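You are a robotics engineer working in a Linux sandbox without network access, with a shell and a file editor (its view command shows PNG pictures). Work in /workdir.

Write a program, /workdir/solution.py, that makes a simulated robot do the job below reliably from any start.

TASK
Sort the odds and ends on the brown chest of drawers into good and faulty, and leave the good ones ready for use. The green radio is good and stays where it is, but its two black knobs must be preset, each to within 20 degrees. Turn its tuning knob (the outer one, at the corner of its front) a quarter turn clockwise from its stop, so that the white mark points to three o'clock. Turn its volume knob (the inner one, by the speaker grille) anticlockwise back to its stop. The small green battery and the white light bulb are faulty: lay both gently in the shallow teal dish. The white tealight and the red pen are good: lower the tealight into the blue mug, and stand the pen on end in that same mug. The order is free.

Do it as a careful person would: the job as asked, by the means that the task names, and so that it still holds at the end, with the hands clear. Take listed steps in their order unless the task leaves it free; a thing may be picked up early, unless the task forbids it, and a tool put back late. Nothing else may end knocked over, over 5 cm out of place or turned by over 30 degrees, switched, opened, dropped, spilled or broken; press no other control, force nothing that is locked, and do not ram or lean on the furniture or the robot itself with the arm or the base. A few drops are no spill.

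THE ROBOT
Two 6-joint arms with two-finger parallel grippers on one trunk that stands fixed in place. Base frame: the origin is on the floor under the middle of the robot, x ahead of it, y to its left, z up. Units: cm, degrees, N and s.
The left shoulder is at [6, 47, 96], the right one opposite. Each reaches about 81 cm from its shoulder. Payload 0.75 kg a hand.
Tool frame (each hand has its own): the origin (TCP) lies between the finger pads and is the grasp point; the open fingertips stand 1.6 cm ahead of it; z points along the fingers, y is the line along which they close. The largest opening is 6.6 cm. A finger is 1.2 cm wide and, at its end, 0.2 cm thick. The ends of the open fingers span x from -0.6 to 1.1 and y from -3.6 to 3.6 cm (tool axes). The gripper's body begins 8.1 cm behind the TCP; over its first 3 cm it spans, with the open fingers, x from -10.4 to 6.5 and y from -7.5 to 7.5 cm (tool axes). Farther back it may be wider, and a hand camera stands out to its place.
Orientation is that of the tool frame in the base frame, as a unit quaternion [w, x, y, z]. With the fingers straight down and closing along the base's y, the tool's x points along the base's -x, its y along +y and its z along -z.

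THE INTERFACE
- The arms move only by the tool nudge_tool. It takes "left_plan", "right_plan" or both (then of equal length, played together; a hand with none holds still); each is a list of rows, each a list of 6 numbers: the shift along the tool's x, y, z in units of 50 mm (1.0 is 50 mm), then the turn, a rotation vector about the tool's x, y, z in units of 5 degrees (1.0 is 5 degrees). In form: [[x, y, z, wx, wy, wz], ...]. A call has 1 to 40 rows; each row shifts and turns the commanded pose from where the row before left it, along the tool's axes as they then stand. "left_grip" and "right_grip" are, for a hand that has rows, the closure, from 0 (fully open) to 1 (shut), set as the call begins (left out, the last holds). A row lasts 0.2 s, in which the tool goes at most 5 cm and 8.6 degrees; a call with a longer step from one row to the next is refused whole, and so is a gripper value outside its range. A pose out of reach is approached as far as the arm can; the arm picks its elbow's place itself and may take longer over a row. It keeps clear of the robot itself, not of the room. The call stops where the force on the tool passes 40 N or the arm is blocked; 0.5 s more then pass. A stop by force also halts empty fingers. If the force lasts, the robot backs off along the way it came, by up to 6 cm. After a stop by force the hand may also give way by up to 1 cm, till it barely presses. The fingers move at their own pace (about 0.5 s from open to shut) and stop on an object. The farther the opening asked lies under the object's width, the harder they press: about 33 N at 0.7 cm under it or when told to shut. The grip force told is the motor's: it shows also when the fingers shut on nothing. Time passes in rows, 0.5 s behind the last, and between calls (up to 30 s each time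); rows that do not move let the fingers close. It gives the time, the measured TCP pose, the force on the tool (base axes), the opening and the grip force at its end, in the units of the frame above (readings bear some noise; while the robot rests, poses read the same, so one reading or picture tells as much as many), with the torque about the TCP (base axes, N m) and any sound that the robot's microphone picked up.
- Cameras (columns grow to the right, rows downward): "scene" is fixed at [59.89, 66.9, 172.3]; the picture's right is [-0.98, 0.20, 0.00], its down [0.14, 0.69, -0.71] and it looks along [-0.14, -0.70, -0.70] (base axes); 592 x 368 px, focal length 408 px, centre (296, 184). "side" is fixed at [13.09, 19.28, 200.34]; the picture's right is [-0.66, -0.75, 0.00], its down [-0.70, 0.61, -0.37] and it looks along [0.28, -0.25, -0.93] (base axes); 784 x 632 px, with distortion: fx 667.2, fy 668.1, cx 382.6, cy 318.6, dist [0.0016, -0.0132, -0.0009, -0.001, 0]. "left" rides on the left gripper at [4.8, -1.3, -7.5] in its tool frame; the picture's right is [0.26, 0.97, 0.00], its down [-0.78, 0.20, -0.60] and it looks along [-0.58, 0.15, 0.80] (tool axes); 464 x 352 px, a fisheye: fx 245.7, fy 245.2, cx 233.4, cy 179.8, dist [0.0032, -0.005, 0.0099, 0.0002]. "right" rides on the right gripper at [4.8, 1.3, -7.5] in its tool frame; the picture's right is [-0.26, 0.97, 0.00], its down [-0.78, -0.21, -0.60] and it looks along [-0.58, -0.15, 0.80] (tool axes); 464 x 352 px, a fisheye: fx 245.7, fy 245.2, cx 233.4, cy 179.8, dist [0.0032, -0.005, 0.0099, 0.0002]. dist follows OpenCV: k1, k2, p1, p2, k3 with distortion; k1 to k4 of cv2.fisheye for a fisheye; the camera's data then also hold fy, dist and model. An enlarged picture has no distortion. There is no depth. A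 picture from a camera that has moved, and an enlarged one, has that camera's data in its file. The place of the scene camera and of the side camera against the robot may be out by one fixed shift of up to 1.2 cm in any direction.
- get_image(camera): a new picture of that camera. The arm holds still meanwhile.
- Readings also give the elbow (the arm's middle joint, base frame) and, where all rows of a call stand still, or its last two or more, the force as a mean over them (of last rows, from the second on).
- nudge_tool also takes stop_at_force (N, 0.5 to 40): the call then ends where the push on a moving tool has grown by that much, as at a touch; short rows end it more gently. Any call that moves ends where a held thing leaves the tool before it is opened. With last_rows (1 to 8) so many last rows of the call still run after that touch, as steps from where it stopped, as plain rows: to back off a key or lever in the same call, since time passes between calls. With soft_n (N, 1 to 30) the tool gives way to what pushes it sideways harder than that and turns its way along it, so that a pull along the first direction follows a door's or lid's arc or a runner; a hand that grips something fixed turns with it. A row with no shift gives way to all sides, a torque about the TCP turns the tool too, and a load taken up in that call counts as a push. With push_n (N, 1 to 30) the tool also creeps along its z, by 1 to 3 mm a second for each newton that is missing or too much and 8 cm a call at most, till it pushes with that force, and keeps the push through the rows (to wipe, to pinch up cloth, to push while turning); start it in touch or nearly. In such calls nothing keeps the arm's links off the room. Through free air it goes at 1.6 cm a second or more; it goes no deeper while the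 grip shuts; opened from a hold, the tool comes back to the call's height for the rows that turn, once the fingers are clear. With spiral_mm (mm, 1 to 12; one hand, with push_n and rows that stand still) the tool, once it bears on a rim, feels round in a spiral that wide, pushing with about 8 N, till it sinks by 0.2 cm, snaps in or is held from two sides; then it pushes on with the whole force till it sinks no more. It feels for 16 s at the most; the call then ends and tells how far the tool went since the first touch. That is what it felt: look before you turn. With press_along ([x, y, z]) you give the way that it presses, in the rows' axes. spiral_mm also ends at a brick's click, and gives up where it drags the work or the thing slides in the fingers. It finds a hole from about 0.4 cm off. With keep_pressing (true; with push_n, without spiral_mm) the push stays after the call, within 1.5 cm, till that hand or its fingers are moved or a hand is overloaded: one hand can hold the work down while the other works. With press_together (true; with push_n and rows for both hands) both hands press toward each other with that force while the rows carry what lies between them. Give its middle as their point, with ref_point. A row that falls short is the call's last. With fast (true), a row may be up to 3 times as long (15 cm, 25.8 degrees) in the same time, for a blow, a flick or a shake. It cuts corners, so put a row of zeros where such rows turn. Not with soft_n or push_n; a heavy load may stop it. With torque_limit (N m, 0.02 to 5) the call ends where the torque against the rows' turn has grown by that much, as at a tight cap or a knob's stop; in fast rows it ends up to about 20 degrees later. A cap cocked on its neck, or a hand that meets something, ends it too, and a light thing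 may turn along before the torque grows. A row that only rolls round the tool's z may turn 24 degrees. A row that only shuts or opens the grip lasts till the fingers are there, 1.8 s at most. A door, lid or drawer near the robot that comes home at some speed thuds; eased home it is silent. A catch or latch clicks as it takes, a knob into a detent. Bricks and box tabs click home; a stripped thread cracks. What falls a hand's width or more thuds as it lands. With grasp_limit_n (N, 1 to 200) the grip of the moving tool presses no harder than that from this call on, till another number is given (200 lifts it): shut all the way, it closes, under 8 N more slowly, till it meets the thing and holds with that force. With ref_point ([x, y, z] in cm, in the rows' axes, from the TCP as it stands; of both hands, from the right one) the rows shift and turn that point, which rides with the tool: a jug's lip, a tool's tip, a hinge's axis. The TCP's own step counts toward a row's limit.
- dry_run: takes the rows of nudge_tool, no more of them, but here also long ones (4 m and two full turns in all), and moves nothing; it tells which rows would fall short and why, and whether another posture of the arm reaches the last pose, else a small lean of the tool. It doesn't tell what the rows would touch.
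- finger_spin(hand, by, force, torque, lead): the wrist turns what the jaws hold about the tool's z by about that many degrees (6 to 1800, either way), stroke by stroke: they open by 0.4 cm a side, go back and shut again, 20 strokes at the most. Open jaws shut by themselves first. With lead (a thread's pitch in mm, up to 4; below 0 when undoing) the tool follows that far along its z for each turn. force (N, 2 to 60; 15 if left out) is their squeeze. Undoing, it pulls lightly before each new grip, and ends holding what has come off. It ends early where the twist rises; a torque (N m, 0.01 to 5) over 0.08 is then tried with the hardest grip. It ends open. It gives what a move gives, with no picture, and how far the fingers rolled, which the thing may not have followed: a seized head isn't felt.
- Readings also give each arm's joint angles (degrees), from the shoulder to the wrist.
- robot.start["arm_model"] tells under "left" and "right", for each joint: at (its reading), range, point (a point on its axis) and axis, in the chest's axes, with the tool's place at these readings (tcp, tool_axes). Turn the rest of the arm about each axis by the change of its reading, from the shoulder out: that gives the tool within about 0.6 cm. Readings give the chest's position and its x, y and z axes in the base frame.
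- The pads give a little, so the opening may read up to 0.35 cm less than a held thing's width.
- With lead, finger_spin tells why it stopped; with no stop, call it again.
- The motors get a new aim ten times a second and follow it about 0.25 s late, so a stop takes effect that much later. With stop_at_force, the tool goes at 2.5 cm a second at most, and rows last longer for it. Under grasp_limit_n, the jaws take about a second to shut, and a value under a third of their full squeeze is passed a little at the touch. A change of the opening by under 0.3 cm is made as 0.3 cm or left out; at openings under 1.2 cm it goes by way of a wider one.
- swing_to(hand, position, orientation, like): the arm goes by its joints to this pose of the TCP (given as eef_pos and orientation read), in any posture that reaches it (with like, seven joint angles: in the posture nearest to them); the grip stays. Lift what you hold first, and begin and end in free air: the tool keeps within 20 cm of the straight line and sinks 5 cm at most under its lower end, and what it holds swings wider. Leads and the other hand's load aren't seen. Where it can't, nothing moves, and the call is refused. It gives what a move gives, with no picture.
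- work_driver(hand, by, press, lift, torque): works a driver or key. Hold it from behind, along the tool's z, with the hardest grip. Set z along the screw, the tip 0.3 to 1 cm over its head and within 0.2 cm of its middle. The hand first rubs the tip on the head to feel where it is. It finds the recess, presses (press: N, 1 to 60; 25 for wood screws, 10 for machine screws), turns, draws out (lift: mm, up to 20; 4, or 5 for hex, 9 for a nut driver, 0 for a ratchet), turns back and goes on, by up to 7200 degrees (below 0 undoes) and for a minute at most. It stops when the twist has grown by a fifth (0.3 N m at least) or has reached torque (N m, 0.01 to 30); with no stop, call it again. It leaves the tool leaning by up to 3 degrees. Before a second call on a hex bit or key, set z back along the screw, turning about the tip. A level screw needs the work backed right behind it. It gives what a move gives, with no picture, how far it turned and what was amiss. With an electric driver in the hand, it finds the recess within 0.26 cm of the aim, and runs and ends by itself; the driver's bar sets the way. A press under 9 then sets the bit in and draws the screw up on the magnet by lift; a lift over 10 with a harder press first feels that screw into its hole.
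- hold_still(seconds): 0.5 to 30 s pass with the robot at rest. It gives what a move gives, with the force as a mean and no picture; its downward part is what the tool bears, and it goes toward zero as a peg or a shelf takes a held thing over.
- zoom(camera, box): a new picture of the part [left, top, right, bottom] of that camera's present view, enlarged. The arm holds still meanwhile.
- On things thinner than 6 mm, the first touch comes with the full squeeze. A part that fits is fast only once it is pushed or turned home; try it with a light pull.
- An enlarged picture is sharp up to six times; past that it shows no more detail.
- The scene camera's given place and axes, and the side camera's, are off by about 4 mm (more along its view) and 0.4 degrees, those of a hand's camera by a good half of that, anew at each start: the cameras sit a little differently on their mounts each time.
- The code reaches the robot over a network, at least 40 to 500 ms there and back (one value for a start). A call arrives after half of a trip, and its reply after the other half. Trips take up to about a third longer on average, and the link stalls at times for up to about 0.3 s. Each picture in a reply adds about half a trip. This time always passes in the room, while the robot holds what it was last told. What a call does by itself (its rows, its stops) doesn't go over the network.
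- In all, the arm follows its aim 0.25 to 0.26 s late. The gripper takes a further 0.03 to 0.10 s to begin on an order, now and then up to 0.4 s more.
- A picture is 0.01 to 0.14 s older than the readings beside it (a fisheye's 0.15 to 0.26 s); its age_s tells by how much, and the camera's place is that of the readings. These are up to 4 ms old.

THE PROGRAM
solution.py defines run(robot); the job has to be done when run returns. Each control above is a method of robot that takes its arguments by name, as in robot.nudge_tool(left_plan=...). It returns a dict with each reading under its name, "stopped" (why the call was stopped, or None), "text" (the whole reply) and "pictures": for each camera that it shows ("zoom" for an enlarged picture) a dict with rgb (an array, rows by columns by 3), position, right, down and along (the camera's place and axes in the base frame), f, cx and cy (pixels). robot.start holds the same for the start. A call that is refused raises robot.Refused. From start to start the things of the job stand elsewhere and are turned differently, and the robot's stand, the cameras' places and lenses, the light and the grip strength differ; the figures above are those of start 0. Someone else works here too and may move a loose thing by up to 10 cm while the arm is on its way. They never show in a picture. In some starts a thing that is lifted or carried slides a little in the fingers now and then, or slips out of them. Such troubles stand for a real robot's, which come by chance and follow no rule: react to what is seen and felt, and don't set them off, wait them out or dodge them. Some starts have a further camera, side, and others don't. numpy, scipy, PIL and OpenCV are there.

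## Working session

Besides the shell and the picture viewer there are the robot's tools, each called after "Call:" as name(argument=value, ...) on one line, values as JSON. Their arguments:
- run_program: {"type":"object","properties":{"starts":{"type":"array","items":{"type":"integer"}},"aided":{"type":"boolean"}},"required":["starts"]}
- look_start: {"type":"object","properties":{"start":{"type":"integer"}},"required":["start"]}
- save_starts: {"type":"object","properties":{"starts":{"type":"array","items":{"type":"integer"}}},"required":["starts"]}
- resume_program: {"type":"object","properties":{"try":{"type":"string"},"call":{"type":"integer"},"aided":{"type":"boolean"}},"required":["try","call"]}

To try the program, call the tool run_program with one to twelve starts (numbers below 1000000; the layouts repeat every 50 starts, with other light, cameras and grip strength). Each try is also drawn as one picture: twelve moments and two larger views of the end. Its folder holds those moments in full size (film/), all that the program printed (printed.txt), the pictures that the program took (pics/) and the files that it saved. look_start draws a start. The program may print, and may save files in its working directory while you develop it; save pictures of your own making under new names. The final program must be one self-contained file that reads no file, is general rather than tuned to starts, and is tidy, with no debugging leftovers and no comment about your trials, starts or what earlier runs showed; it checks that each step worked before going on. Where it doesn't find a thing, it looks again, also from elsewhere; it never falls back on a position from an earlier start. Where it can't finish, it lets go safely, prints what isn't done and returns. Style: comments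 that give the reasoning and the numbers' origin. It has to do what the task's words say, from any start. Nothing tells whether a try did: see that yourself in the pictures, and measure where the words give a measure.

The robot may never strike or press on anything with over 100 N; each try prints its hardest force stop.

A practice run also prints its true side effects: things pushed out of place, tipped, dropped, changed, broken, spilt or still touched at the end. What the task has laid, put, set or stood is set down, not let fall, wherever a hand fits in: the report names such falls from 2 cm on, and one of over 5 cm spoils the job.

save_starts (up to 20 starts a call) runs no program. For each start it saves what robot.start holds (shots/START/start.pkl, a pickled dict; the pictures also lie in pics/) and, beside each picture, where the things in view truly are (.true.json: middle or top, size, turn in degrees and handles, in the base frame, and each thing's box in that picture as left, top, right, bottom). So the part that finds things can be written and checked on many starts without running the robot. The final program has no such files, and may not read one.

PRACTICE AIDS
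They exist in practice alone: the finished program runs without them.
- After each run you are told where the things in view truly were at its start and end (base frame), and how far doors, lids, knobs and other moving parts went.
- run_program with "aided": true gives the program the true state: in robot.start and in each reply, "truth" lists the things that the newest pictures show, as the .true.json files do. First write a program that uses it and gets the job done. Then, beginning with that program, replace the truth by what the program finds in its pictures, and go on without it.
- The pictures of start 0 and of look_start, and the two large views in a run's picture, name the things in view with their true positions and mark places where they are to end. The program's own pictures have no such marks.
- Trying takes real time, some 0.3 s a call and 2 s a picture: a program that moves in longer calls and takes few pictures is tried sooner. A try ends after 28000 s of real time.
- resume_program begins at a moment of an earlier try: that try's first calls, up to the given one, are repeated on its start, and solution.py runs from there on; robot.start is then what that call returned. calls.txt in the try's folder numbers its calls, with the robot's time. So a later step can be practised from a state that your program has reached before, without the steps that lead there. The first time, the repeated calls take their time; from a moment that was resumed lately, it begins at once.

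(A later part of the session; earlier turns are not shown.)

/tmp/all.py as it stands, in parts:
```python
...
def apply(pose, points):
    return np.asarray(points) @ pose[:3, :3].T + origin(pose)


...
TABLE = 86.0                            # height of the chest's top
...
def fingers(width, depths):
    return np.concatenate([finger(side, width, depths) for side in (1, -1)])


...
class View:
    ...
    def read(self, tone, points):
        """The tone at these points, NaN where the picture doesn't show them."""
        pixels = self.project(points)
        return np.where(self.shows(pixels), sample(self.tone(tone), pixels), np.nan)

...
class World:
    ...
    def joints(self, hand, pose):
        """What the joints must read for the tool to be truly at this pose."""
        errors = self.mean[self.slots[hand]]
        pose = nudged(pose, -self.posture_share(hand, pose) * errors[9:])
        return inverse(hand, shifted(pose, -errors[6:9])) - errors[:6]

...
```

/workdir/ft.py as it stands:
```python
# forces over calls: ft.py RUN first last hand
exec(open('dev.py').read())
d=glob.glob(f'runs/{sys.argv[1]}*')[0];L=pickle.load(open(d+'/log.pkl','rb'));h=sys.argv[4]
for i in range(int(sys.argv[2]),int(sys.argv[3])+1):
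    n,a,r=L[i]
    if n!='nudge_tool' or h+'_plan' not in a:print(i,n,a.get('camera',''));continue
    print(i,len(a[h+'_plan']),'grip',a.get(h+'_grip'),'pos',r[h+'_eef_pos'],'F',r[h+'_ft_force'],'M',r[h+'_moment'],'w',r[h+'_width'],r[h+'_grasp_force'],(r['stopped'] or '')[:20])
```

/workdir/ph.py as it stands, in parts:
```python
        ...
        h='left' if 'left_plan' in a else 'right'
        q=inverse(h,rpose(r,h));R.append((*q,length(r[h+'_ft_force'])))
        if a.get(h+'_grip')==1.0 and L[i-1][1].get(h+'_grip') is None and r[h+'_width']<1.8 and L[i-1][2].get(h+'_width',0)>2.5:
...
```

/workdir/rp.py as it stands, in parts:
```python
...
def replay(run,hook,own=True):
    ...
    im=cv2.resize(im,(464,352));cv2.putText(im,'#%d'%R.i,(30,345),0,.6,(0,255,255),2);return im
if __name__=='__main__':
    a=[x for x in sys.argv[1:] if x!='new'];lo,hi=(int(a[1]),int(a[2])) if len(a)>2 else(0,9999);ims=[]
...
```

Call:
run_program(starts=[19,50,52,54,63,68,101,103,107,117,156,158], aided=true)

```text
start 19: the program ran to its end; ended at 433 s after 179 calls; force stops 1, the hardest at 40 N; side effects: none; picture: runs/011_start19/film.png
truly, at the start (base frame, cm): radio tuning knob middle [53.1, -12.9, 91.6], turned to 0.0 degrees (shut 0.0, open 270.0); radio volume knob middle [53.1, -8.2, 91.6], turned to 90.0 degrees (shut 0.0, open 270.0); aa battery middle [30.8, -9.4, 86.7], turned 95.0 degrees; teal dish middle [58.1, -32.0, 87.6], turned 160.0 degrees; light bulb middle [39.1, -38.1, 88.9], turned -157.0 degrees; tealight middle [34.5, 3.1, 86.8], turned -72.0 degrees; mug middle [49.2, 26.8, 90.7], turned 96.0 degrees; pen middle [34.1, 13.6, 86.5], turned -5.0 degrees; coaster middle [36.0, 26.0, 86.3], turned 0.0 degrees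; radio middle [58.2, -3.0, 95.6], turned -90.0 degrees; teaspoon middle [40.0, -63.0, 80.7], turned 10.0 degrees
truly, at the end (base frame, cm): radio tuning knob middle [53.1, -12.9, 91.6], turned to 90.0 degrees (shut 0.0, open 270.0); radio volume knob middle [53.1, -8.2, 91.6], turned to 0.0 degrees (shut 0.0, open 270.0); aa battery middle [56.4, -29.7, 87.3], turned 30.0 degrees; teal dish middle [58.1, -32.0, 87.6], turned 160.0 degrees; light bulb middle [59.0, -32.3, 89.5], turned -121.0 degrees; tealight middle [48.1, 25.2, 87.5], turned -70.0 degrees; mug middle [49.3, 26.7, 90.7], turned 96.0 degrees; pen middle [51.9, 23.5, 93.7], turned 173.0 degrees; mug top [49.5, 24.9, 86.7], turned 96.0 degrees; coaster middle [36.0, 26.0, 86.3], turned 0.0 degrees; teaspoon middle [40.0, -63.0, 80.7], turned 10.0 degrees
truly, parts that move: radio tuning knob turns from 0 (shut) to 270 (open) degrees: 0 at the start, 0 to 90.2 on the way, 90 at the end; radio volume knob turns from 0 (shut) to 270 (open) degrees: 90 at the start, 0 to 90.4 on the way, 0 at the end; top chest drawer slides from 0 (shut) to 333 (open) mm: 0 at the start, 0 to 0 on the way, 0 at the end; dial turns from 0 (shut) to 355 (open) degrees: 0 at the start, 0 to 0 on the way, 0 at the end; second chest drawer slides from 0 (shut) to 333 (open) mm: 0 at the start, 0 to 0 on the way, 0 at the end
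All done.
 180 calls, cpu 20

start 50: the program ran to its end; ended at 425 s after 190 calls; force stops 0; side effects: none; picture: runs/011_start50/film.png
truly, at the start (base frame, cm): radio tuning knob middle [58.1, -12.9, 91.6], turned to 0.0 degrees (shut 0.0, open 270.0); radio volume knob middle [58.1, -8.2, 91.6], turned to 90.0 degrees (shut 0.0, open 270.0); aa battery middle [48.0, -8.8, 86.7], turned 43.0 degrees; teal dish middle [59.8, -36.8, 87.6], turned -151.0 degrees; light bulb middle [37.7, -42.0, 88.9], turned -11.0 degrees; tealight middle [34.6, -1.3, 86.8], turned -85.0 degrees; mug middle [59.2, 20.4, 90.7], turned -72.0 degrees; pen middle [41.9, 11.9, 86.5], turned 121.0 degrees; mug top [58.7, 22.1, 86.7], turned -72.0 degrees; coaster middle [41.0, 26.0, 86.3], turned 0.0 degrees; radio middle [63.2, -3.0, 95.6], turned -90.0 degrees
truly, at the end (base frame, cm): radio tuning knob middle [58.0, -12.9, 91.6], turned to 89.9 degrees (shut 0.0, open 270.0); radio volume knob middle [58.0, -8.3, 91.6], turned to 0.1 degrees (shut 0.0, open 270.0); aa battery middle [59.2, -39.9, 87.3], turned 1.0 degrees; teal dish middle [59.8, -36.8, 87.6], turned -151.0 degrees; light bulb middle [59.2, -36.2, 89.5], turned 29.0 degrees; tealight middle [58.8, 21.1, 87.5], turned -41.0 degrees; mug middle [59.2, 20.4, 90.7], turned -72.0 degrees; pen middle [59.0, 24.7, 93.7], turned 75.0 degrees; mug top [58.7, 22.1, 86.7], turned -72.0 degrees; coaster middle [41.0, 26.0, 86.3], turned 0.0 degrees; teaspoon middle [45.0, -63.0, 80.7], turned 10.0 degrees
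truly, parts that move: radio tuning knob turns from 0 (shut) to 270 (open) degrees: 0 at the start, 0 to 89.9 on the way, 89.9 at the end; radio volume knob turns from 0 (shut) to 270 (open) degrees: 90 at the start, 0.1 to 91.3 on the way, 0.1 at the end; top chest drawer slides from 0 (shut) to 333 (open) mm: 0 at the start, 0 to 0 on the way, 0 at the end; second chest drawer slides from 0 (shut) to 333 (open) mm: 0 at the start, 0 to 0 on the way, 0 at the end; dial turns from 0 (shut) to 355 (open) degrees: 0 at the start, 0 to 0 on the way, 0 at the end
All done.
 191 calls, cpu 22

start 52: the program ran to its end; ended at 997 s after 384 calls; force stops 0; side effects: none; picture: runs/011_start52/film.png
truly, at the start (base frame, cm): radio tuning knob middle [58.1, -2.9, 91.6], turned to 0.0 degrees (shut 0.0, open 270.0); radio volume knob middle [58.1, 1.8, 91.6], turned to 90.0 degrees (shut 0.0, open 270.0); aa battery middle [38.3, 0.5, 86.7], turned -168.0 degrees; teal dish middle [61.2, -26.4, 87.6], turned 70.0 degrees; light bulb middle [37.5, -20.4, 88.9], turned 169.0 degrees; tealight middle [40.2, 15.2, 86.8], turned -44.0 degrees; mug middle [64.9, 30.3, 90.7], turned -37.0 degrees; pen middle [44.3, 23.6, 86.5], turned 166.0 degrees; mug top [63.5, 31.4, 86.7], turned -37.0 degrees; coaster middle [41.0, 36.0, 86.3], turned 0.0 degrees; radio middle [63.2, 7.0, 95.6], turned -90.0 degrees
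truly, at the end (base frame, cm): radio tuning knob middle [58.0, -2.9, 91.6], turned to 90.0 degrees (shut 0.0, open 270.0); radio volume knob middle [58.0, 1.8, 91.6], turned to 0.0 degrees (shut 0.0, open 270.0); aa battery middle [59.8, -29.0, 87.3], turned 150.0 degrees; teal dish middle [61.2, -26.4, 87.6], turned 69.0 degrees; light bulb middle [62.1, -26.2, 89.5], turned 119.0 degrees; tealight middle [64.5, 31.3, 87.5], turned -3.0 degrees; mug middle [64.9, 30.4, 90.7], turned -38.0 degrees; pen middle [60.7, 31.2, 93.7], turned 177.0 degrees; mug top [63.5, 31.5, 86.7], turned -38.0 degrees; coaster middle [41.0, 36.0, 86.3], turned 0.0 degrees; teaspoon middle [45.0, -53.0, 80.7], turned 10.0 degrees
truly, parts that move: radio tuning knob turns from 0 (shut) to 270 (open) degrees: 0 at the start, 0 to 92.2 on the way, 90 at the end; radio volume knob turns from 0 (shut) to 270 (open) degrees: 90 at the start, -0 to 90 on the way, 0 at the end; top chest drawer slides from 0 (shut) to 333 (open) mm: 0 at the start, 0 to 0 on the way, 0 at the end; dial turns from 0 (shut) to 355 (open) degrees: 0 at the start, 0 to 0 on the way, 0 at the end; second chest drawer slides from 0 (shut) to 333 (open) mm: 0 at the start, 0 to 0 on the way, 0 at the end
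Trouble: the pen wasn't found.
Trouble: the pen wasn't found.
Trouble: the pen wasn't found.
Trouble: the pen wasn't found.
Trouble: the pen wasn't found.
Trouble: the pen wasn't found.
Not done: pen
 385 calls, cpu 60

start 54: the program ran to its end; ended at 471 s after 208 calls; force stops 0; side effects: none; picture: runs/011_start54/film.png
truly, at the start (base frame, cm): radio tuning knob middle [58.1, -7.9, 91.6], turned to 0.0 degrees (shut 0.0, open 270.0); radio volume knob middle [58.1, -3.2, 91.6], turned to 90.0 degrees (shut 0.0, open 270.0); aa battery middle [53.7, -12.2, 86.7], turned -144.0 degrees; teal dish middle [60.0, -28.6, 87.6], turned 104.0 degrees; light bulb middle [39.9, -32.5, 88.9], turned 163.0 degrees; tealight middle [39.6, -10.1, 86.8], turned -148.0 degrees; mug middle [58.0, 20.9, 90.7], turned -176.0 degrees; pen middle [44.9, 16.9, 86.5], turned 41.0 degrees; mug top [59.8, 21.0, 86.7], turned -176.0 degrees; coaster middle [41.0, 31.0, 86.3], turned 0.0 degrees; radio middle [63.2, 2.0, 95.6], turned -90.0 degrees
truly, at the end (base frame, cm): radio tuning knob middle [58.0, -7.8, 91.6], turned to 90.1 degrees (shut 0.0, open 270.0); radio volume knob middle [58.0, -3.2, 91.6], turned to 0.4 degrees (shut 0.0, open 270.0); aa battery middle [59.9, -31.8, 87.3], turned 164.0 degrees; teal dish middle [60.0, -28.6, 87.6], turned 104.0 degrees; light bulb middle [60.8, -28.1, 89.5], turned 133.0 degrees; tealight middle [60.5, 19.9, 87.5], turned -149.0 degrees; mug middle [58.0, 20.9, 90.7], turned -176.0 degrees; pen middle [57.8, 22.9, 93.7], turned -63.0 degrees; mug top [59.8, 21.0, 86.7], turned -176.0 degrees; coaster middle [41.0, 31.0, 86.3], turned 0.0 degrees; teaspoon middle [45.0, -58.0, 80.7], turned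 10.0 degrees
truly, parts that move: radio tuning knob turns from 0 (shut) to 270 (open) degrees: 0 at the start, 0 to 90.9 on the way, 90.1 at the end; radio volume knob turns from 0 (shut) to 270 (open) degrees: 90 at the start, 0.4 to 91.8 on the way, 0.4 at the end; top chest drawer slides from 0 (shut) to 333 (open) mm: 0 at the start, 0 to 0 on the way, 0 at the end; second chest drawer slides from 0 (shut) to 333 (open) mm: 0 at the start, 0 to 0 on the way, 0 at the end; dial turns from 0 (shut) to 355 (open) degrees: 0 at the start, 0 to 0 on the way, 0 at the end
Trouble: the mug or the pen has moved.
All done.
 209 calls, cpu 21

start 63: the program ran to its end; ended at 422 s after 179 calls; force stops 0; side effects: none; picture: runs/011_start63/film.png
truly, at the start (base frame, cm): radio tuning knob middle [53.1, -7.9, 91.6], turned to 0.0 degrees (shut 0.0, open 270.0); radio volume knob middle [53.1, -3.2, 91.6], turned to 90.0 degrees (shut 0.0, open 270.0); aa battery middle [36.9, -22.4, 86.7], turned 71.0 degrees; teal dish middle [57.7, -30.4, 87.6], turned 137.0 degrees; light bulb middle [32.0, -35.8, 88.9], turned -12.0 degrees; tealight middle [33.3, 2.6, 86.8], turned -82.0 degrees; mug middle [39.2, 15.8, 90.7], turned 5.0 degrees; pen middle [44.6, 4.2, 86.5], turned -130.0 degrees; mug top [37.4, 15.6, 86.7], turned 5.0 degrees; coaster middle [36.0, 31.0, 86.3], turned 0.0 degrees; radio middle [58.2, 2.0, 95.6], turned -90.0 degrees
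truly, at the end (base frame, cm): radio tuning knob middle [53.1, -7.9, 91.6], turned to 89.9 degrees (shut 0.0, open 270.0); radio volume knob middle [53.1, -3.2, 91.6], turned to 0.0 degrees (shut 0.0, open 270.0); aa battery middle [57.1, -32.8, 87.3], turned 0.0 degrees; teal dish middle [57.7, -30.7, 87.6], turned 137.0 degrees; light bulb middle [56.7, -29.3, 89.5], turned 28.0 degrees; tealight middle [36.9, 15.7, 87.5], turned -82.0 degrees; mug middle [39.2, 15.8, 90.7], turned 5.0 degrees; pen middle [39.6, 13.7, 93.7], turned -45.0 degrees; mug top [37.4, 15.6, 86.7], turned 5.0 degrees; coaster middle [36.0, 31.0, 86.3], turned 0.0 degrees; teaspoon middle [40.0, -58.0, 80.7], turned 10.0 degrees
truly, parts that move: radio tuning knob turns from 0 (shut) to 270 (open) degrees: 0 at the start, 0 to 90.2 on the way, 89.9 at the end; radio volume knob turns from 0 (shut) to 270 (open) degrees: 90 at the start, -0 to 90.5 on the way, 0 at the end; top chest drawer slides from 0 (shut) to 333 (open) mm: 0 at the start, 0 to 0 on the way, 0 at the end; dial turns from 0 (shut) to 355 (open) degrees: 0 at the start, 0 to 0 on the way, 0 at the end
All done.
 180 calls, cpu 24

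start 68: the program ran to its end; ended at 481 s after 185 calls; force stops 0; side effects: none; picture: runs/011_start68/film.png
truly, at the start (base frame, cm): radio tuning knob middle [58.1, -12.9, 91.6], turned to 0.0 degrees (shut 0.0, open 270.0); radio volume knob middle [58.1, -8.2, 91.6], turned to 90.0 degrees (shut 0.0, open 270.0); aa battery middle [39.2, -13.0, 86.7], turned 62.0 degrees; teal dish middle [61.5, -37.0, 87.6], turned -105.0 degrees; light bulb middle [36.2, -26.9, 88.9], turned -109.0 degrees; tealight middle [44.5, 11.1, 86.8], turned -54.0 degrees; mug middle [63.8, 18.8, 90.7], turned -132.0 degrees; pen middle [44.6, -4.5, 86.5], turned -90.0 degrees; mug top [65.0, 20.1, 86.7], turned -132.0 degrees; coaster middle [41.0, 26.0, 86.3], turned 0.0 degrees; teaspoon middle [45.0, -63.0, 80.7], turned 10.0 degrees; radio middle [63.2, -3.0, 95.6], turned -90.0 degrees
truly, at the end (base frame, cm): radio tuning knob middle [58.2, -12.9, 91.6], turned to 89.9 degrees (shut 0.0, open 270.0); radio volume knob middle [58.2, -8.2, 91.6], turned to 0.0 degrees (shut 0.0, open 270.0); aa battery middle [59.0, -35.1, 87.3], turned 46.0 degrees; teal dish middle [61.5, -37.0, 87.6], turned -105.0 degrees; light bulb middle [62.5, -37.1, 89.5], turned -106.0 degrees; tealight middle [66.2, 19.6, 87.5], turned -9.0 degrees; mug middle [63.8, 18.8, 90.7], turned -132.0 degrees; pen middle [63.0, 21.9, 93.7], turned -37.0 degrees; mug top [65.0, 20.1, 86.7], turned -132.0 degrees; coaster middle [41.0, 26.0, 86.3], turned 0.0 degrees; teaspoon middle [45.0, -63.0, 80.7], turned 10.0 degrees
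truly, parts that move: radio tuning knob turns from 0 (shut) to 270 (open) degrees: 0 at the start, 0 to 89.9 on the way, 89.9 at the end; radio volume knob turns from 0 (shut) to 270 (open) degrees: 90 at the start, 0 to 90.6 on the way, 0 at the end; top chest drawer slides from 0 (shut) to 333 (open) mm: 0 at the start, 0 to 0 on the way, 0 at the end; second chest drawer slides from 0 (shut) to 333 (open) mm: 0 at the start, 0 to 0 on the way, 0 at the end; dial turns from 0 (shut) to 355 (open) degrees: 0 at the start, 0 to 0 on the way, 0 at the end
All done.
 186 calls, cpu 23

start 101: the program ran to its end; ended at 377 s after 176 calls; force stops 0; side effects: none; picture: runs/011_start101/film.png
truly, at the start (base frame, cm): radio tuning knob middle [53.1, 2.1, 91.6], turned to 0.0 degrees (shut 0.0, open 270.0); radio volume knob middle [53.1, 6.8, 91.6], turned to 90.0 degrees (shut 0.0, open 270.0); aa battery middle [41.3, 0.9, 86.7], turned 63.0 degrees; teal dish middle [50.7, -22.4, 87.6], turned -97.0 degrees; light bulb middle [32.6, -17.4, 88.9], turned 148.0 degrees; tealight middle [34.1, 0.6, 86.8], turned -9.0 degrees; mug middle [40.0, 26.5, 90.7], turned -16.0 degrees; pen middle [35.6, 12.1, 86.5], turned 136.0 degrees; mug top [38.3, 27.0, 86.7], turned -16.0 degrees; radio middle [58.2, 12.0, 95.6], turned -90.0 degrees; coaster middle [36.0, 41.0, 86.3], turned 0.0 degrees
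truly, at the end (base frame, cm): radio tuning knob middle [53.1, 2.1, 91.6], turned to 90.0 degrees (shut 0.0, open 270.0); radio volume knob middle [53.1, 6.7, 91.6], turned to 0.0 degrees (shut 0.0, open 270.0); aa battery middle [50.3, -25.9, 87.3], turned 0.0 degrees; teal dish middle [50.7, -22.3, 87.6], turned -97.0 degrees; light bulb middle [51.2, -21.8, 89.5], turned 149.0 degrees; tealight middle [38.3, 27.7, 87.5], turned -6.0 degrees; mug middle [40.1, 26.6, 90.7], turned -14.0 degrees; pen middle [38.4, 24.2, 93.7], turned -100.0 degrees; mug top [38.3, 27.1, 86.7], turned -14.0 degrees; coaster middle [36.0, 41.0, 86.3], turned 0.0 degrees; teaspoon middle [40.0, -48.0, 80.7], turned 10.0 degrees; dial middle [62.0, -47.0, 84.8], turned to 0.0 degrees (shut 0.0, open 355.0)
truly, parts that move: radio tuning knob turns from 0 (shut) to 270 (open) degrees: 0 at the start, 0 to 90.6 on the way, 90 at the end; radio volume knob turns from 0 (shut) to 270 (open) degrees: 90 at the start, -0 to 90.9 on the way, 0 at the end; dial turns from 0 (shut) to 355 (open) degrees: 0 at the start, 0 to 0 on the way, 0 at the end; top chest drawer slides from 0 (shut) to 333 (open) mm: 0 at the start, 0 to 0 on the way, 0 at the end; second chest drawer slides from 0 (shut) to 333 (open) mm: 0 at the start, 0 to 0 on the way, 0 at the end
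All done.
 177 calls, cpu 22

start 103: the program ran to its end; ended at 422 s after 190 calls; force stops 0; side effects: none; picture: runs/011_start103/film.png
truly, at the start (base frame, cm): radio tuning knob middle [53.1, -7.9, 91.6], turned to 0.0 degrees (shut 0.0, open 270.0); radio volume knob middle [53.1, -3.2, 91.6], turned to 90.0 degrees (shut 0.0, open 270.0); aa battery middle [40.8, -11.0, 86.7], turned 136.0 degrees; teal dish middle [59.1, -26.4, 87.6], turned -15.0 degrees; light bulb middle [36.8, -35.2, 88.9], turned 96.0 degrees; tealight middle [39.2, -2.7, 86.8], turned 77.0 degrees; mug middle [46.7, 17.3, 90.7], turned -83.0 degrees; pen middle [37.2, 10.2, 86.5], turned -111.0 degrees; mug top [46.5, 19.1, 86.7], turned -83.0 degrees; coaster middle [36.0, 31.0, 86.3], turned 0.0 degrees; radio middle [58.2, 2.0, 95.6], turned -90.0 degrees; top chest drawer middle [42.9, -2.0, 73.2], slid to 0.0 (shut 0.0, open 33.3)
truly, at the end (base frame, cm): radio tuning knob middle [53.2, -7.8, 91.6], turned to 90.0 degrees (shut 0.0, open 270.0); radio volume knob middle [53.2, -3.1, 91.6], turned to 0.0 degrees (shut 0.0, open 270.0); aa battery middle [55.6, -26.3, 87.3], turned 75.0 degrees; teal dish middle [59.1, -26.4, 87.6], turned -15.0 degrees; light bulb middle [59.9, -25.8, 89.5], turned -76.0 degrees; tealight middle [46.2, 18.5, 87.5], turned 83.0 degrees; mug middle [46.7, 17.3, 90.7], turned -83.0 degrees; pen middle [48.3, 21.2, 93.7], turned 45.0 degrees; mug top [46.5, 19.1, 86.7], turned -83.0 degrees; coaster middle [36.0, 31.0, 86.3], turned 0.0 degrees; teaspoon middle [40.0, -58.0, 80.7], turned 10.0 degrees
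truly, parts that move: radio tuning knob turns from 0 (shut) to 270 (open) degrees: 0 at the start, 0 to 90.1 on the way, 90 at the end; radio volume knob turns from 0 (shut) to 270 (open) degrees: 90 at the start, -0 to 92.2 on the way, 0 at the end; top chest drawer slides from 0 (shut) to 333 (open) mm: 0 at the start, 0 to 0 on the way, 0 at the end; dial turns from 0 (shut) to 355 (open) degrees: 0 at the start, 0 to 0 on the way, 0 at the end; second chest drawer slides from 0 (shut) to 333 (open) mm: 0 at the start, 0 to 0 on the way, 0 at the end
All done.
 191 calls, cpu 24

start 107: the program ran to its end; ended at 445 s after 184 calls; force stops 0; side effects: none; picture: runs/011_start107/film.png
truly, at the start (base frame, cm): radio tuning knob middle [53.1, -2.9, 91.6], turned to 0.0 degrees (shut 0.0, open 270.0); radio volume knob middle [53.1, 1.8, 91.6], turned to 90.0 degrees (shut 0.0, open 270.0); aa battery middle [34.4, -23.9, 86.7], turned 16.0 degrees; teal dish middle [56.1, -21.3, 87.6], turned 132.0 degrees; light bulb middle [33.4, -33.3, 88.9], turned -25.0 degrees; tealight middle [39.1, 6.9, 86.8], turned 162.0 degrees; mug middle [48.3, 28.5, 90.7], turned -114.0 degrees; pen middle [43.8, 13.9, 86.5], turned 0.0 degrees; mug top [49.0, 30.1, 86.7], turned -114.0 degrees; coaster middle [36.0, 36.0, 86.3], turned 0.0 degrees; radio middle [58.2, 7.0, 95.6], turned -90.0 degrees
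truly, at the end (base frame, cm): radio tuning knob middle [52.8, -2.9, 91.6], turned to 90.0 degrees (shut 0.0, open 270.0); radio volume knob middle [52.8, 1.8, 91.6], turned to 0.0 degrees (shut 0.0, open 270.0); aa battery middle [52.6, -20.8, 87.3], turned 74.0 degrees; teal dish middle [56.1, -21.3, 87.6], turned 132.0 degrees; light bulb middle [56.4, -22.0, 89.5], turned 44.0 degrees; tealight middle [49.4, 30.0, 87.5], turned 164.0 degrees; mug middle [48.3, 28.5, 90.7], turned -114.0 degrees; pen middle [46.4, 30.2, 93.7], turned 2.0 degrees; mug top [49.0, 30.1, 86.7], turned -114.0 degrees; coaster middle [36.0, 36.0, 86.3], turned 0.0 degrees; teaspoon middle [40.0, -53.0, 80.7], turned 10.0 degrees
truly, parts that move: radio tuning knob turns from 0 (shut) to 270 (open) degrees: 0 at the start, 0 to 90 on the way, 90 at the end; radio volume knob turns from 0 (shut) to 270 (open) degrees: 90 at the start, -0 to 94.1 on the way, 0 at the end; dial turns from 0 (shut) to 355 (open) degrees: 0 at the start, 0 to 0 on the way, 0 at the end; top chest drawer slides from 0 (shut) to 333 (open) mm: 0 at the start, 0 to 0 on the way, 0 at the end; second chest drawer slides from 0 (shut) to 333 (open) mm: 0 at the start, 0 to 0 on the way, 0 at the end
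All done.
 185 calls, cpu 23

start 117: the program ran to its end; ended at 454 s after 183 calls; force stops 0; side effects: none; picture: runs/011_start117/film.png
truly, at the start (base frame, cm): radio tuning knob middle [53.1, -12.9, 91.6], turned to 0.0 degrees (shut 0.0, open 270.0); radio volume knob middle [53.1, -8.2, 91.6], turned to 90.0 degrees (shut 0.0, open 270.0); aa battery middle [30.9, -12.1, 86.7], turned -94.0 degrees; teal dish middle [51.0, -36.5, 87.6], turned -65.0 degrees; light bulb middle [32.8, -32.0, 88.9], turned 169.0 degrees; tealight middle [42.4, -1.7, 86.8], turned 152.0 degrees; mug middle [54.3, 20.0, 90.7], turned -57.0 degrees; pen middle [33.2, 16.1, 86.5], turned -12.0 degrees; coaster middle [36.0, 26.0, 86.3], turned 0.0 degrees; radio middle [58.2, -3.0, 95.6], turned -90.0 degrees
truly, at the end (base frame, cm): radio tuning knob middle [52.9, -12.9, 91.6], turned to 89.9 degrees (shut 0.0, open 270.0); radio volume knob middle [53.0, -8.3, 91.6], turned to 0.3 degrees (shut 0.0, open 270.0); aa battery middle [51.1, -39.7, 87.3], turned -180.0 degrees; teal dish middle [51.0, -36.5, 87.6], turned -65.0 degrees; light bulb middle [51.5, -36.0, 89.5], turned 148.0 degrees; tealight middle [52.5, 22.0, 87.5], turned -180.0 degrees; mug middle [54.3, 20.0, 90.7], turned -57.0 degrees; pen middle [55.2, 19.4, 93.8], turned 151.0 degrees; mug top [53.3, 21.5, 86.7], turned -57.0 degrees; coaster middle [36.0, 26.0, 86.3], turned 0.0 degrees; teaspoon middle [40.0, -63.0, 80.7], turned 10.0 degrees
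truly, parts that move: radio tuning knob turns from 0 (shut) to 270 (open) degrees: 0 at the start, 0 to 89.9 on the way, 89.9 at the end; radio volume knob turns from 0 (shut) to 270 (open) degrees: 90 at the start, 0.3 to 90.3 on the way, 0.3 at the end; top chest drawer slides from 0 (shut) to 333 (open) mm: 0 at the start, 0 to 0 on the way, 0 at the end; dial turns from 0 (shut) to 355 (open) degrees: 0 at the start, 0 to 0 on the way, 0 at the end; second chest drawer slides from 0 (shut) to 333 (open) mm: 0 at the start, 0 to 0 on the way, 0 at the end
All done.
 184 calls, cpu 20

start 156: the program ran to its end; ended at 476 s after 190 calls; force stops 0; side effects: none; picture: runs/011_start156/film.png
truly, at the start (base frame, cm): radio tuning knob middle [53.1, -7.9, 91.6], turned to 0.0 degrees (shut 0.0, open 270.0); radio volume knob middle [53.1, -3.2, 91.6], turned to 90.0 degrees (shut 0.0, open 270.0); aa battery middle [44.2, -7.0, 86.7], turned -43.0 degrees; teal dish middle [62.8, -29.4, 87.6], turned -18.0 degrees; light bulb middle [35.0, -26.3, 88.9], turned -39.0 degrees; tealight middle [48.6, 1.8, 86.8], turned 166.0 degrees; mug middle [50.1, 32.9, 90.7], turned -167.0 degrees; pen middle [36.0, 4.7, 86.5], turned -3.0 degrees; mug top [51.8, 33.3, 86.7], turned -167.0 degrees; coaster middle [36.0, 31.0, 86.3], turned 0.0 degrees; radio middle [58.2, 2.0, 95.6], turned -90.0 degrees
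truly, at the end (base frame, cm): radio tuning knob middle [53.1, -7.8, 91.6], turned to 90.1 degrees (shut 0.0, open 270.0); radio volume knob middle [53.1, -3.1, 91.6], turned to 0.0 degrees (shut 0.0, open 270.0); aa battery middle [59.9, -27.0, 87.3], turned 45.0 degrees; teal dish middle [62.8, -29.4, 87.6], turned -18.0 degrees; light bulb middle [63.8, -29.4, 89.5], turned -122.0 degrees; tealight middle [51.7, 33.9, 87.5], turned -72.0 degrees; mug middle [50.1, 32.9, 90.7], turned -168.0 degrees; pen middle [51.9, 30.5, 93.7], turned 86.0 degrees; mug top [51.8, 33.3, 86.7], turned -168.0 degrees; coaster middle [36.0, 31.0, 86.3], turned 0.0 degrees; teaspoon middle [40.0, -58.0, 80.7], turned 10.0 degrees
truly, parts that move: radio tuning knob turns from 0 (shut) to 270 (open) degrees: 0 at the start, 0 to 90.4 on the way, 90.1 at the end; radio volume knob turns from 0 (shut) to 270 (open) degrees: 90 at the start, 0 to 90.5 on the way, 0 at the end; top chest drawer slides from 0 (shut) to 333 (open) mm: 0 at the start, 0 to 0 on the way, 0 at the end; dial turns from 0 (shut) to 355 (open) degrees: 0 at the start, 0 to 0 on the way, 0 at the end; second chest drawer slides from 0 (shut) to 333 (open) mm: 0 at the start, 0 to 0 on the way, 0 at the end
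All done.
 191 calls, cpu 25

start 158: the program ran to its end; ended at 419 s after 183 calls; force stops 0; side effects: none; picture: runs/011_start158/film.png
truly, at the start (base frame, cm): radio tuning knob middle [53.1, -7.9, 91.6], turned to 0.0 degrees (shut 0.0, open 270.0); radio volume knob middle [53.1, -3.2, 91.6], turned to 90.0 degrees (shut 0.0, open 270.0); aa battery middle [46.4, -6.9, 86.7], turned 53.0 degrees; teal dish middle [56.3, -29.8, 87.6], turned -83.0 degrees; light bulb middle [33.3, -35.5, 88.9], turned 5.0 degrees; tealight middle [34.9, -0.9, 86.8], turned -164.0 degrees; mug middle [51.1, 29.3, 90.7], turned 134.0 degrees; pen middle [48.2, 18.7, 86.5], turned -170.0 degrees; coaster middle [36.0, 31.0, 86.3], turned 0.0 degrees; radio middle [58.2, 2.0, 95.6], turned -90.0 degrees
truly, at the end (base frame, cm): radio tuning knob middle [53.0, -7.9, 91.6], turned to 90.1 degrees (shut 0.0, open 270.0); radio volume knob middle [53.0, -3.2, 91.6], turned to 0.0 degrees (shut 0.0, open 270.0); aa battery middle [56.1, -33.1, 87.3], turned 0.0 degrees; teal dish middle [56.3, -29.7, 87.6], turned -83.0 degrees; light bulb middle [55.9, -29.0, 89.5], turned 28.0 degrees; tealight middle [52.4, 27.3, 87.5], turned -120.0 degrees; mug middle [51.1, 29.3, 90.7], turned 134.0 degrees; pen middle [52.3, 30.7, 93.7], turned 90.0 degrees; mug top [52.3, 28.0, 86.7], turned 134.0 degrees; coaster middle [36.0, 31.0, 86.3], turned 0.0 degrees; teaspoon middle [40.0, -58.0, 80.7], turned 10.0 degrees
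truly, parts that move: radio tuning knob turns from 0 (shut) to 270 (open) degrees: 0 at the start, 0 to 91.2 on the way, 90.1 at the end; radio volume knob turns from 0 (shut) to 270 (open) degrees: 90 at the start, -0 to 90.5 on the way, 0 at the end; top chest drawer slides from 0 (shut) to 333 (open) mm: 0 at the start, 0 to 0 on the way, 0 at the end; dial turns from 0 (shut) to 355 (open) degrees: 0 at the start, 0 to 0 on the way, 0 at the end
All done.
 184 calls, cpu 23
```

```bash
cd /workdir && python3 mv.py $(cd runs; ls -d 011*) 2>&1 | grep -v "tealight.*-6\.\|tealight.*-5\." | cut -c1-170; grep -n "" runs/011_start52/debug.txt | sed -n 18,30p;  grep -B3 -A3 Trouble runs/011_start54/debug.txt
```

```text
runs/011_start101
  36-37 aa battery [ 50.3 -25.5  87.3]+[ 0.  -0.4  0. ] tilt 37 hand [ 51. -26.  88.]
  165-166 tealight [38.3 27.1 87.5]+[0.  0.6 0. ] tilt 0 hand [37. 24. 98.]
runs/011_start103
  34-35 aa battery [ 56.  -26.4  87.4]+[-0.4  0.1 -0.1] tilt 33 hand [ 56. -25.  88.]
  179-180 tealight [46.5 18.9 87.5]+[-0.3 -0.4  0. ] tilt 0 hand [48. 22. 97.]
  180-181 pen [48.1 20.9 94.1]+[ 0.2  0.3 -0.4] tilt 100 hand [48. 22. 97.]
runs/011_start107
  34-35 aa battery [ 53.  -20.9  87.5]+[-0.4  0.1 -0.2] tilt 89 hand [ 53. -20.  89.]
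runs/011_start117
  37-38 aa battery [ 51.1 -39.5  87.6]+[ 0.  -0.2 -0.3] tilt 9 hand [ 51. -40.  88.]
runs/011_start156
  36-37 aa battery [ 60.4 -27.5  87.6]+[ 0.3 -0.2 -0.3] tilt 32 hand [ 61. -27.  88.]
  37-38 aa battery [ 60.7 -27.7  87.3]+[-0.8  0.7  0. ] tilt 47 hand [ 60. -28.  94.]
  169-170 pen [ 49.   31.8 103.5]+[-7.4  8.7  0.5] tilt 87 hand [ 42.  42. 110.]
  171-172 pen [ 41.6  40.5 104. ]+[ 10.3 -10.    0.2] tilt 87 hand [ 53.  32. 110.]
  174-175 pen [ 51.8  30.3 104.1]+[ 0.2  0.  -8.1] tilt 87 hand [ 53.  32. 102.]
  176-177 pen [52.  30.3 96. ]+[-0.1  0.  -1.5] tilt 87 hand [ 53.  32. 101.]
  177-178 pen [51.9 30.3 94.5]+[-0.1  0.1 -0.6] tilt 86 hand [ 53.  32. 100.]
  178-179 pen [51.8 30.4 93.9]+[ 0.2  0.3 -0.1] tilt 81 hand [ 53.  32. 100.]
runs/011_start158
runs/011_start19
  155 [] stopped in row 1 (left hand): the force on the tool passed its limit at 40 N (the readings are from after the stop); the commanded pose is now the measured one
  154-155 pen [34.1 13.6 86.5]+[0.2 0.4 0. ] tilt 0 hand [30. 15. 87.]
  169-170 pen [51.3 23.2 93.8]+[ 0.5  0.2 -0.1] tilt 83 hand [51. 24. 98.]
runs/011_start50
  176-177 tealight [58.7 21.8 87.5]+[ 0.1 -0.7  0. ] tilt 0 hand [58. 25. 98.]
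  177-178 pen [58.8 24.4 93.9]+[ 0.2  0.3 -0.2] tilt 86 hand [57. 25. 98.]
runs/011_start52
  181-182 tealight [63.8 31.2 87.5]+[0.7 0.  0. ] tilt 0 hand [60. 32. 97.]
  182-183 pen [61.1 31.2 93.7]+[-0.4  0.   0. ] tilt 93 hand [60. 32. 97.]
runs/011_start54
runs/011_start63
  34-35 aa battery [ 57.1 -33.4  87.4]+[ 0.   0.5 -0.1] tilt 55 hand [ 58. -33.  88.]
runs/011_start68
  175-176 pen [63.3 21.7 93.8]+[-0.3  0.2 -0.1] tilt 98 hand [62. 23. 98.]
18:#144 stroke ['volume', -37.82108495670106]
19:#157 transfer ['pen']
20:#157 pick ['pen']
21:#169 set_down ['left', 'mug']
22:#183 release ['left', 'mug']
23:#185 seen_in_mug ['pen']
24:Trouble: the pen wasn't found.
25:#215 recover []
26:#216 transfer ['pen']
27:#216 seen_in_mug ['pen']
28:Trouble: the pen wasn't found.
29:#247 recover []
30:#248 transfer ['pen']
#160 transfer ['pen']
#160 pick ['pen']
#172 set_down ['left', 'mug']
Trouble: the mug or the pen has moved.
#180 recover []
#182 transfer ['pen']
#182 set_down ['left', 'mug']
```

```bash
cd /workdir && python3 rp.py 011_start52 168 200; python3 ft.py 011_start19 150 158 left
```

```text
169 le coas 0.3 0.1 
171 le mug 0.2 0.1 | radi 0.2 0.1 
174 le dish 0.3 -0.0 | radi 0.2 0.1 
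179 le mug 0.2 0.1 | radi 0.2 0.1 
186 le coas 0.3 0.1 | mug 0.1 0.1 
188 le mug 0.1 0.1 
190 sc bulb 0.2 -0.0 | coas 0.3 0.1 | dish 0.2 -0.0 | mug 0.1 0.1 | radi 0.2 0.1 MISS pen
191 si batt -0.3 0.3 | bulb 0.2 0.1 | coas 0.2 0.1 | dish 0.2 0.1 | mug 0.1 0.1 | radi 0.2 0.1 MISS pen
193 le coas 0.2 0.1 | mug 0.1 0.1 | radi 0.2 0.1 MISS pen
195 le bulb 0.2 0.1 | coas 0.3 0.1 | dish 0.2 0.1 | mug 0.1 0.1 | radi 0.2 0.2 MISS pen
197 le bulb 0.2 0.1 | dish 0.2 0.1 | mug 0.1 0.1 | radi 0.2 0.2 MISS pen
199 le bulb 0.2 0.1 | coas 0.3 0.1 | dish 0.2 0.1 | radi 0.2 0.2 MISS pen

150 8 grip None pos [28.05, 13.98, 89.21] F [-0.4, -2.0, 6.1] M [0.29, 0.03, 0.23] w 2.96 0.1 
151 2 grip None pos [28.54, 14.37, 89.01] F [-0.5, -5.1, 4.3] M [0.23, 0.03, 0.29] w 2.96 0.0 
152 get_image left
153 4 grip None pos [29.23, 14.48, 87.96] F [-1.9, -0.5, 5.9] M [0.29, 0.0, 0.26] w 2.96 0.0 
154 4 grip None pos [29.42, 14.43, 87.44] F [-8.2, 5.5, 13.4] M [0.49, 0.01, 0.34] w 3.0 1.1 
155 3 grip 1.0 pos [29.54, 14.58, 87.42] F [-0.2, 0.8, -0.2] M [-0.2, 0.01, -0.19] w 2.12 0.1 stopped in row 1 (le
156 3 grip 1.0 pos [29.54, 14.6, 87.42] F [-0.6, 0.6, 0.4] M [-0.14, -0.03, -0.13] w 1.06 32.9 
157 3 grip 1.0 pos [29.55, 14.61, 87.42] F [-0.2, 0.7, -0.1] M [-0.13, -0.02, -0.17] w 1.06 33.2 
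158 7 grip None pos [29.58, 14.96, 89.47] F [-1.2, 1.4, -9.6] M [-0.31, -0.01, -0.26] w 1.06 33.5 
```

View /workdir/v/o0.png

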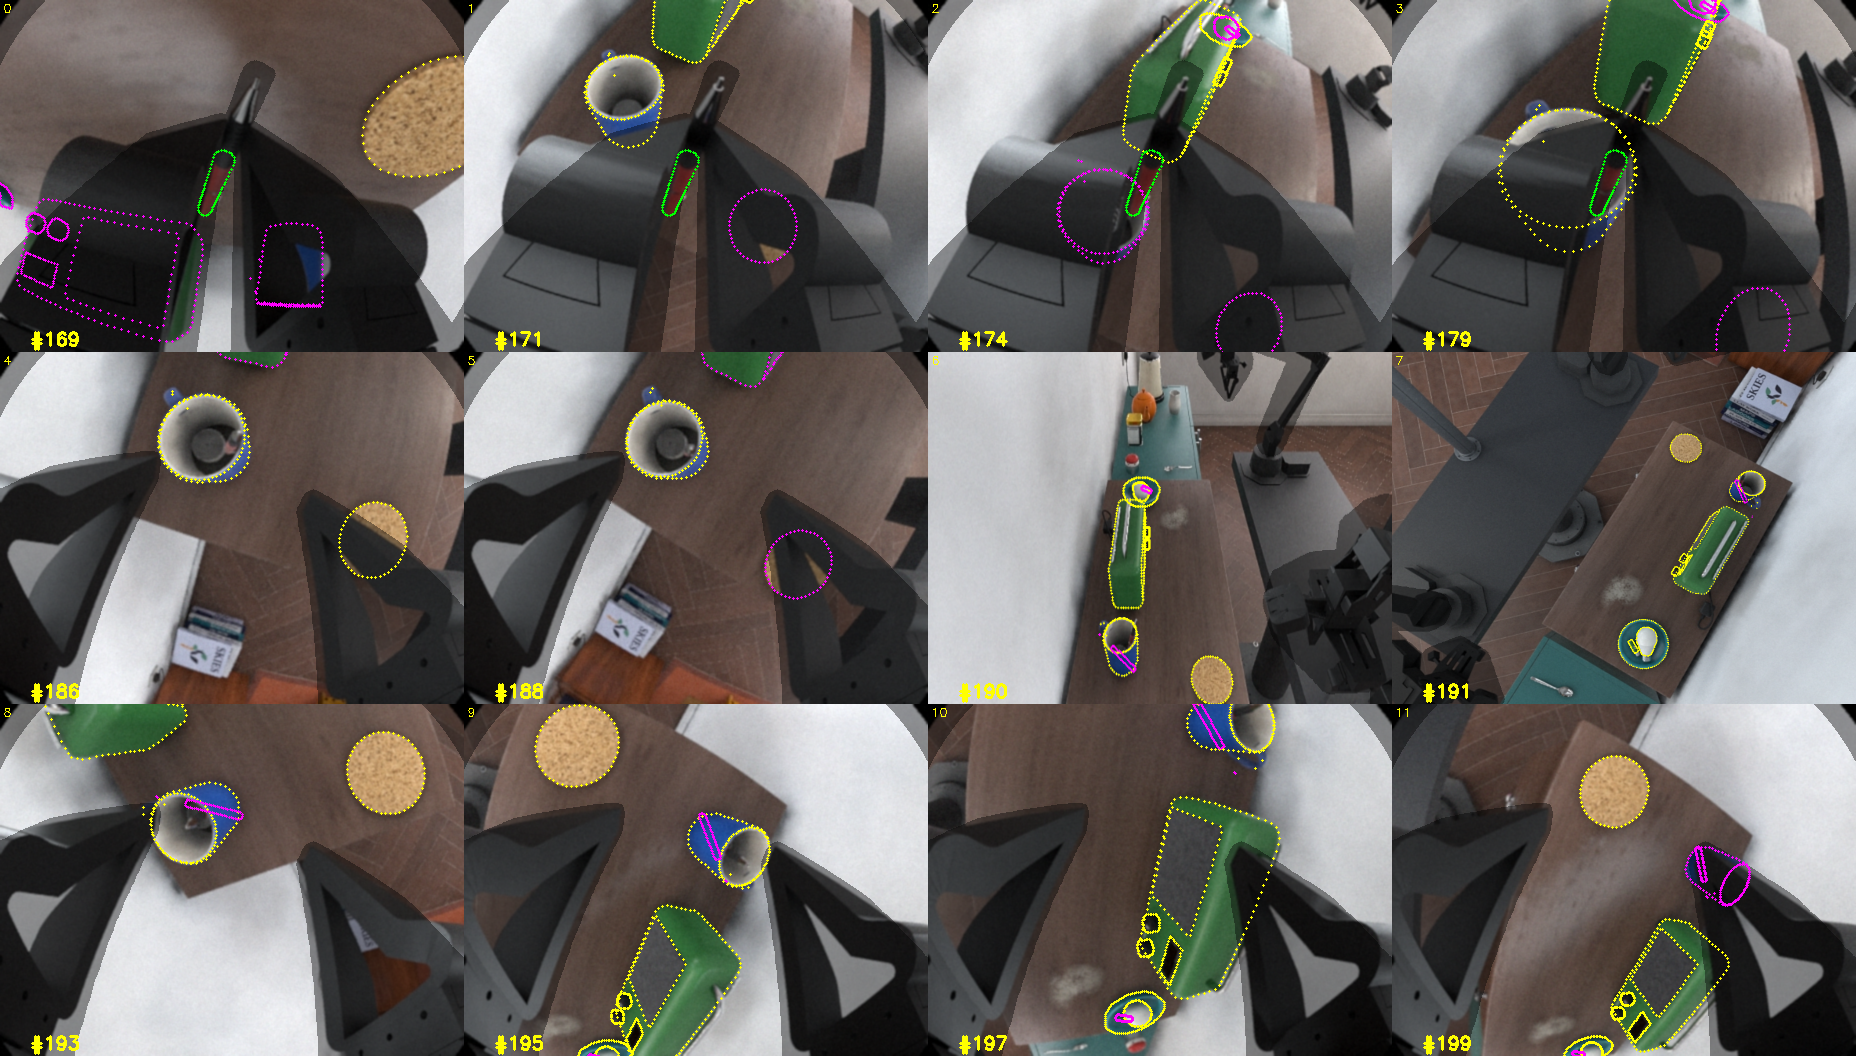

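```bash
cd /workdir && cat > dbg3.py <<'EOF'
exec(open('rp.py').read().split("if __name__")[0])
def hook(R,G,job,cam,v):
    if 'x' in G:return
    G['x']=1;f=G['Arm'].set_opening;J=G['Job'];pk=J.pick;cur=[None]
    def pick(s,n):cur[0]=n;return pk(s,n)
    J.pick=pick
    def so(a,w,force=200):
        if w==0 and cur[0] in('pen','battery') and not a.held and force>15:
            r=R.L[R.i][2];r0=R.L[R.i-1][2];h=a.hand
            tips=apply(a.pose,fingers(a.width,[0]));z=tips[:,2]-TABLE
            f(a,w,force);r2=R.L[R.i][2]
            t=[t for t in R.L[R.i+2][2].get('truth',[]) if t['name'] in('pen','aa battery')]
            print(R.dir[14:],cur[0],'tipz %.2f %.2f'%(z[:6].min(),z[6:].min()),'Fz %.0f'%r[h+'_ft_force'][2],'gf',r[h+'_grasp_force'],'w %.2f'%a.width,'after %.2f'%(apply(a.pose,fingers(a.width,[0]))[:,2].min()-TABLE),a.joints[2:].round())
        else:f(a,w,force)
    G['Arm'].set_opening=so
for r in sys.argv[1:]:replay(r,hook)
EOF
R=($(cd runs; ls -d 010* 011* | grep -v start52)); (python3 dbg3.py ${R[@]:0:12} > /tmp/o1 &  python3 dbg3.py ${R[@]:12} > /tmp/o2; wait); cat /tmp/o1 /tmp/o2 | grep tipz | sort -k2,2 -s
```

```text
010_start10 battery tipz 0.12 0.14 Fz 13 gf 0.3 w 1.32 after 0.09 [101.   0.  63. -75.]
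010_start11 battery tipz -0.03 0.34 Fz 12 gf 0.2 w 1.33 after -0.01 [ 90.  -1.  45. -26.]
010_start12 battery tipz -0.05 -0.06 Fz 16 gf 0.0 w 1.33 after -0.07 [103.   2.  60.  29.]
010_start14 battery tipz -0.17 -0.18 Fz 6 gf 0.2 w 1.33 after -0.16 [ 78.  20.  55. -46.]
010_start15 battery tipz 0.23 1.03 Fz 6 gf 0.2 w 1.31 after 0.35 [ 61. -12.  67. -82.]
010_start16 battery tipz -0.20 0.17 Fz 4 gf 0.0 w 1.33 after -0.20 [ 62. -27.  78.  87.]
010_start17 battery tipz 0.24 0.24 Fz 19 gf 0.2 w 1.32 after 0.21 [ 96.  -3.  63. -35.]
010_start5 battery tipz 0.10 0.14 Fz 17 gf 1.9 w 1.33 after 0.11 [ 62.   0.  75. -97.]
010_start6 battery tipz 0.19 -0.18 Fz 6 gf 0.0 w 1.33 after -0.33 [62. -1. 72. 86.]
010_start7 battery tipz -0.01 -0.01 Fz 14 gf 0.1 w 1.33 after -0.07 [112.   6.  56.  25.]
010_start8 battery tipz 0.06 0.08 Fz 6 gf 0.0 w 1.33 after 0.07 [ 73.   9.  51. -11.]
010_start9 battery tipz -0.01 -0.02 Fz 11 gf 0.0 w 1.33 after -0.03 [107.  26.  47. -62.]
011_start101 battery tipz -0.05 0.33 Fz 3 gf 0.0 w 1.30 after -0.01 [63. -5. 57. -8.]
011_start103 battery tipz -0.01 0.00 Fz 10 gf 0.1 w 1.32 after -0.01 [ 77.   2.  68. -88.]
011_start107 battery tipz 0.05 0.04 Fz 16 gf 0.1 w 1.33 after -0.00 [112.   6.  56.  25.]
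011_start117 battery tipz 0.27 0.29 Fz 20 gf 0.4 w 1.33 after 0.26 [ 96.  -3.  63. -34.]
011_start156 battery tipz 0.12 -0.26 Fz 9 gf 0.6 w 1.32 after -0.23 [ 61. -24.  75. 100.]
011_start158 battery tipz 0.09 0.47 Fz 4 gf 0.1 w 1.33 after 0.11 [75.  1. 50. -6.]
011_start19 battery tipz -0.03 -0.02 Fz 15 gf 0.4 w 1.32 after -0.05 [ 90.   2.  63. -39.]
011_start50 battery tipz 0.01 0.02 Fz 14 gf 0.2 w 1.33 after 0.01 [60. -0. 67.  0.]
011_start54 battery tipz 0.02 0.40 Fz 6 gf 0.1 w 1.32 after 0.04 [ 82. -14.  37.   9.]
011_start63 battery tipz -0.14 -0.14 Fz 10 gf 0.1 w 1.32 after -0.14 [103.  -1.  58. -34.]
011_start68 battery tipz 0.27 0.26 Fz 18 gf 0.0 w 1.33 after 0.24 [ 82.  -2.  66. -16.]
010_start10 pen tipz -0.02 -0.01 Fz 8 gf 0.7 w 1.09 after -0.04 [127.   4.  23.  -1.]
010_start11 pen tipz -0.10 -0.09 Fz 5 gf 0.0 w 1.09 after -0.12 [102. -29.  26.  37.]
010_start12 pen tipz 0.04 0.04 Fz 10 gf 0.1 w 1.07 after 0.03 [107. -44.  45.  94.]
010_start14 pen tipz -0.06 -0.08 Fz 5 gf 0.6 w 1.06 after -0.11 [61. 20. 88. 56.]
010_start15 pen tipz -0.01 0.00 Fz 11 gf 0.0 w 0.85 after -0.00 [ 86. -10.  46.  24.]
010_start16 pen tipz 0.30 0.03 Fz 9 gf 1.7 w 0.85 after 0.03 [ 73. -28.  54.  74.]
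010_start17 pen tipz -0.01 -0.00 Fz 10 gf 1.2 w 1.10 after -0.01 [129.  51.  35. -93.]
010_start5 pen tipz -0.05 -0.06 Fz 9 gf 0.1 w 1.09 after -0.04 [116.  46.  43.  84.]
010_start6 pen tipz 0.02 0.00 Fz 12 gf 1.4 w 1.09 after 0.06 [98. 38. 52. 88.]
010_start7 pen tipz 0.03 0.04 Fz 7 gf 0.0 w 0.97 after 0.04 [107.  41.  42. -84.]
010_start8 pen tipz 0.08 0.10 Fz 11 gf 0.9 w 0.82 after 0.07 [105.  42.  42. -87.]
010_start9 pen tipz -0.11 -0.10 Fz 12 gf 0.0 w 1.09 after -0.08 [69. -5. 92. -6.]
011_start101 pen tipz 0.36 0.08 Fz 9 gf 0.0 w 0.81 after 0.09 [122.  21.  25. -28.]
011_start103 pen tipz 0.07 -0.21 Fz 10 gf 0.1 w 0.78 after -0.20 [64. 21. 82. 45.]
011_start107 pen tipz 0.37 0.39 Fz 14 gf 0.1 w 1.05 after 0.39 [107.  41.  41. -83.]
011_start117 pen tipz -0.11 -0.12 Fz 5 gf 0.0 w 1.08 after -0.13 [130.  52.  35.  83.]
011_start156 pen tipz 0.11 0.12 Fz 10 gf 0.0 w 1.01 after 0.13 [ 97.  38.  52. -90.]
011_start158 pen tipz 0.12 0.14 Fz 12 gf 1.4 w 0.82 after 0.12 [105.  43.  42. -88.]
011_start19 pen tipz -0.01 -0.00 Fz 13 gf 1.1 w 1.06 after -0.03 [121.  49.  42.  84.]
011_start50 pen tipz 0.03 0.04 Fz 10 gf 0.0 w 0.81 after 0.06 [111. -19.  29.  33.]
011_start54 pen tipz 0.52 0.50 Fz 15 gf 2.5 w 1.10 after 0.50 [82. 35. 73. 69.]
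011_start63 pen tipz 0.13 0.13 Fz 6 gf 0.1 w 0.81 after 0.13 [82. -6. 29.  6.]
011_start68 pen tipz 0.03 0.03 Fz 6 gf 0.0 w 1.08 after 0.03 [ 67. -32.  51.  66.]
```

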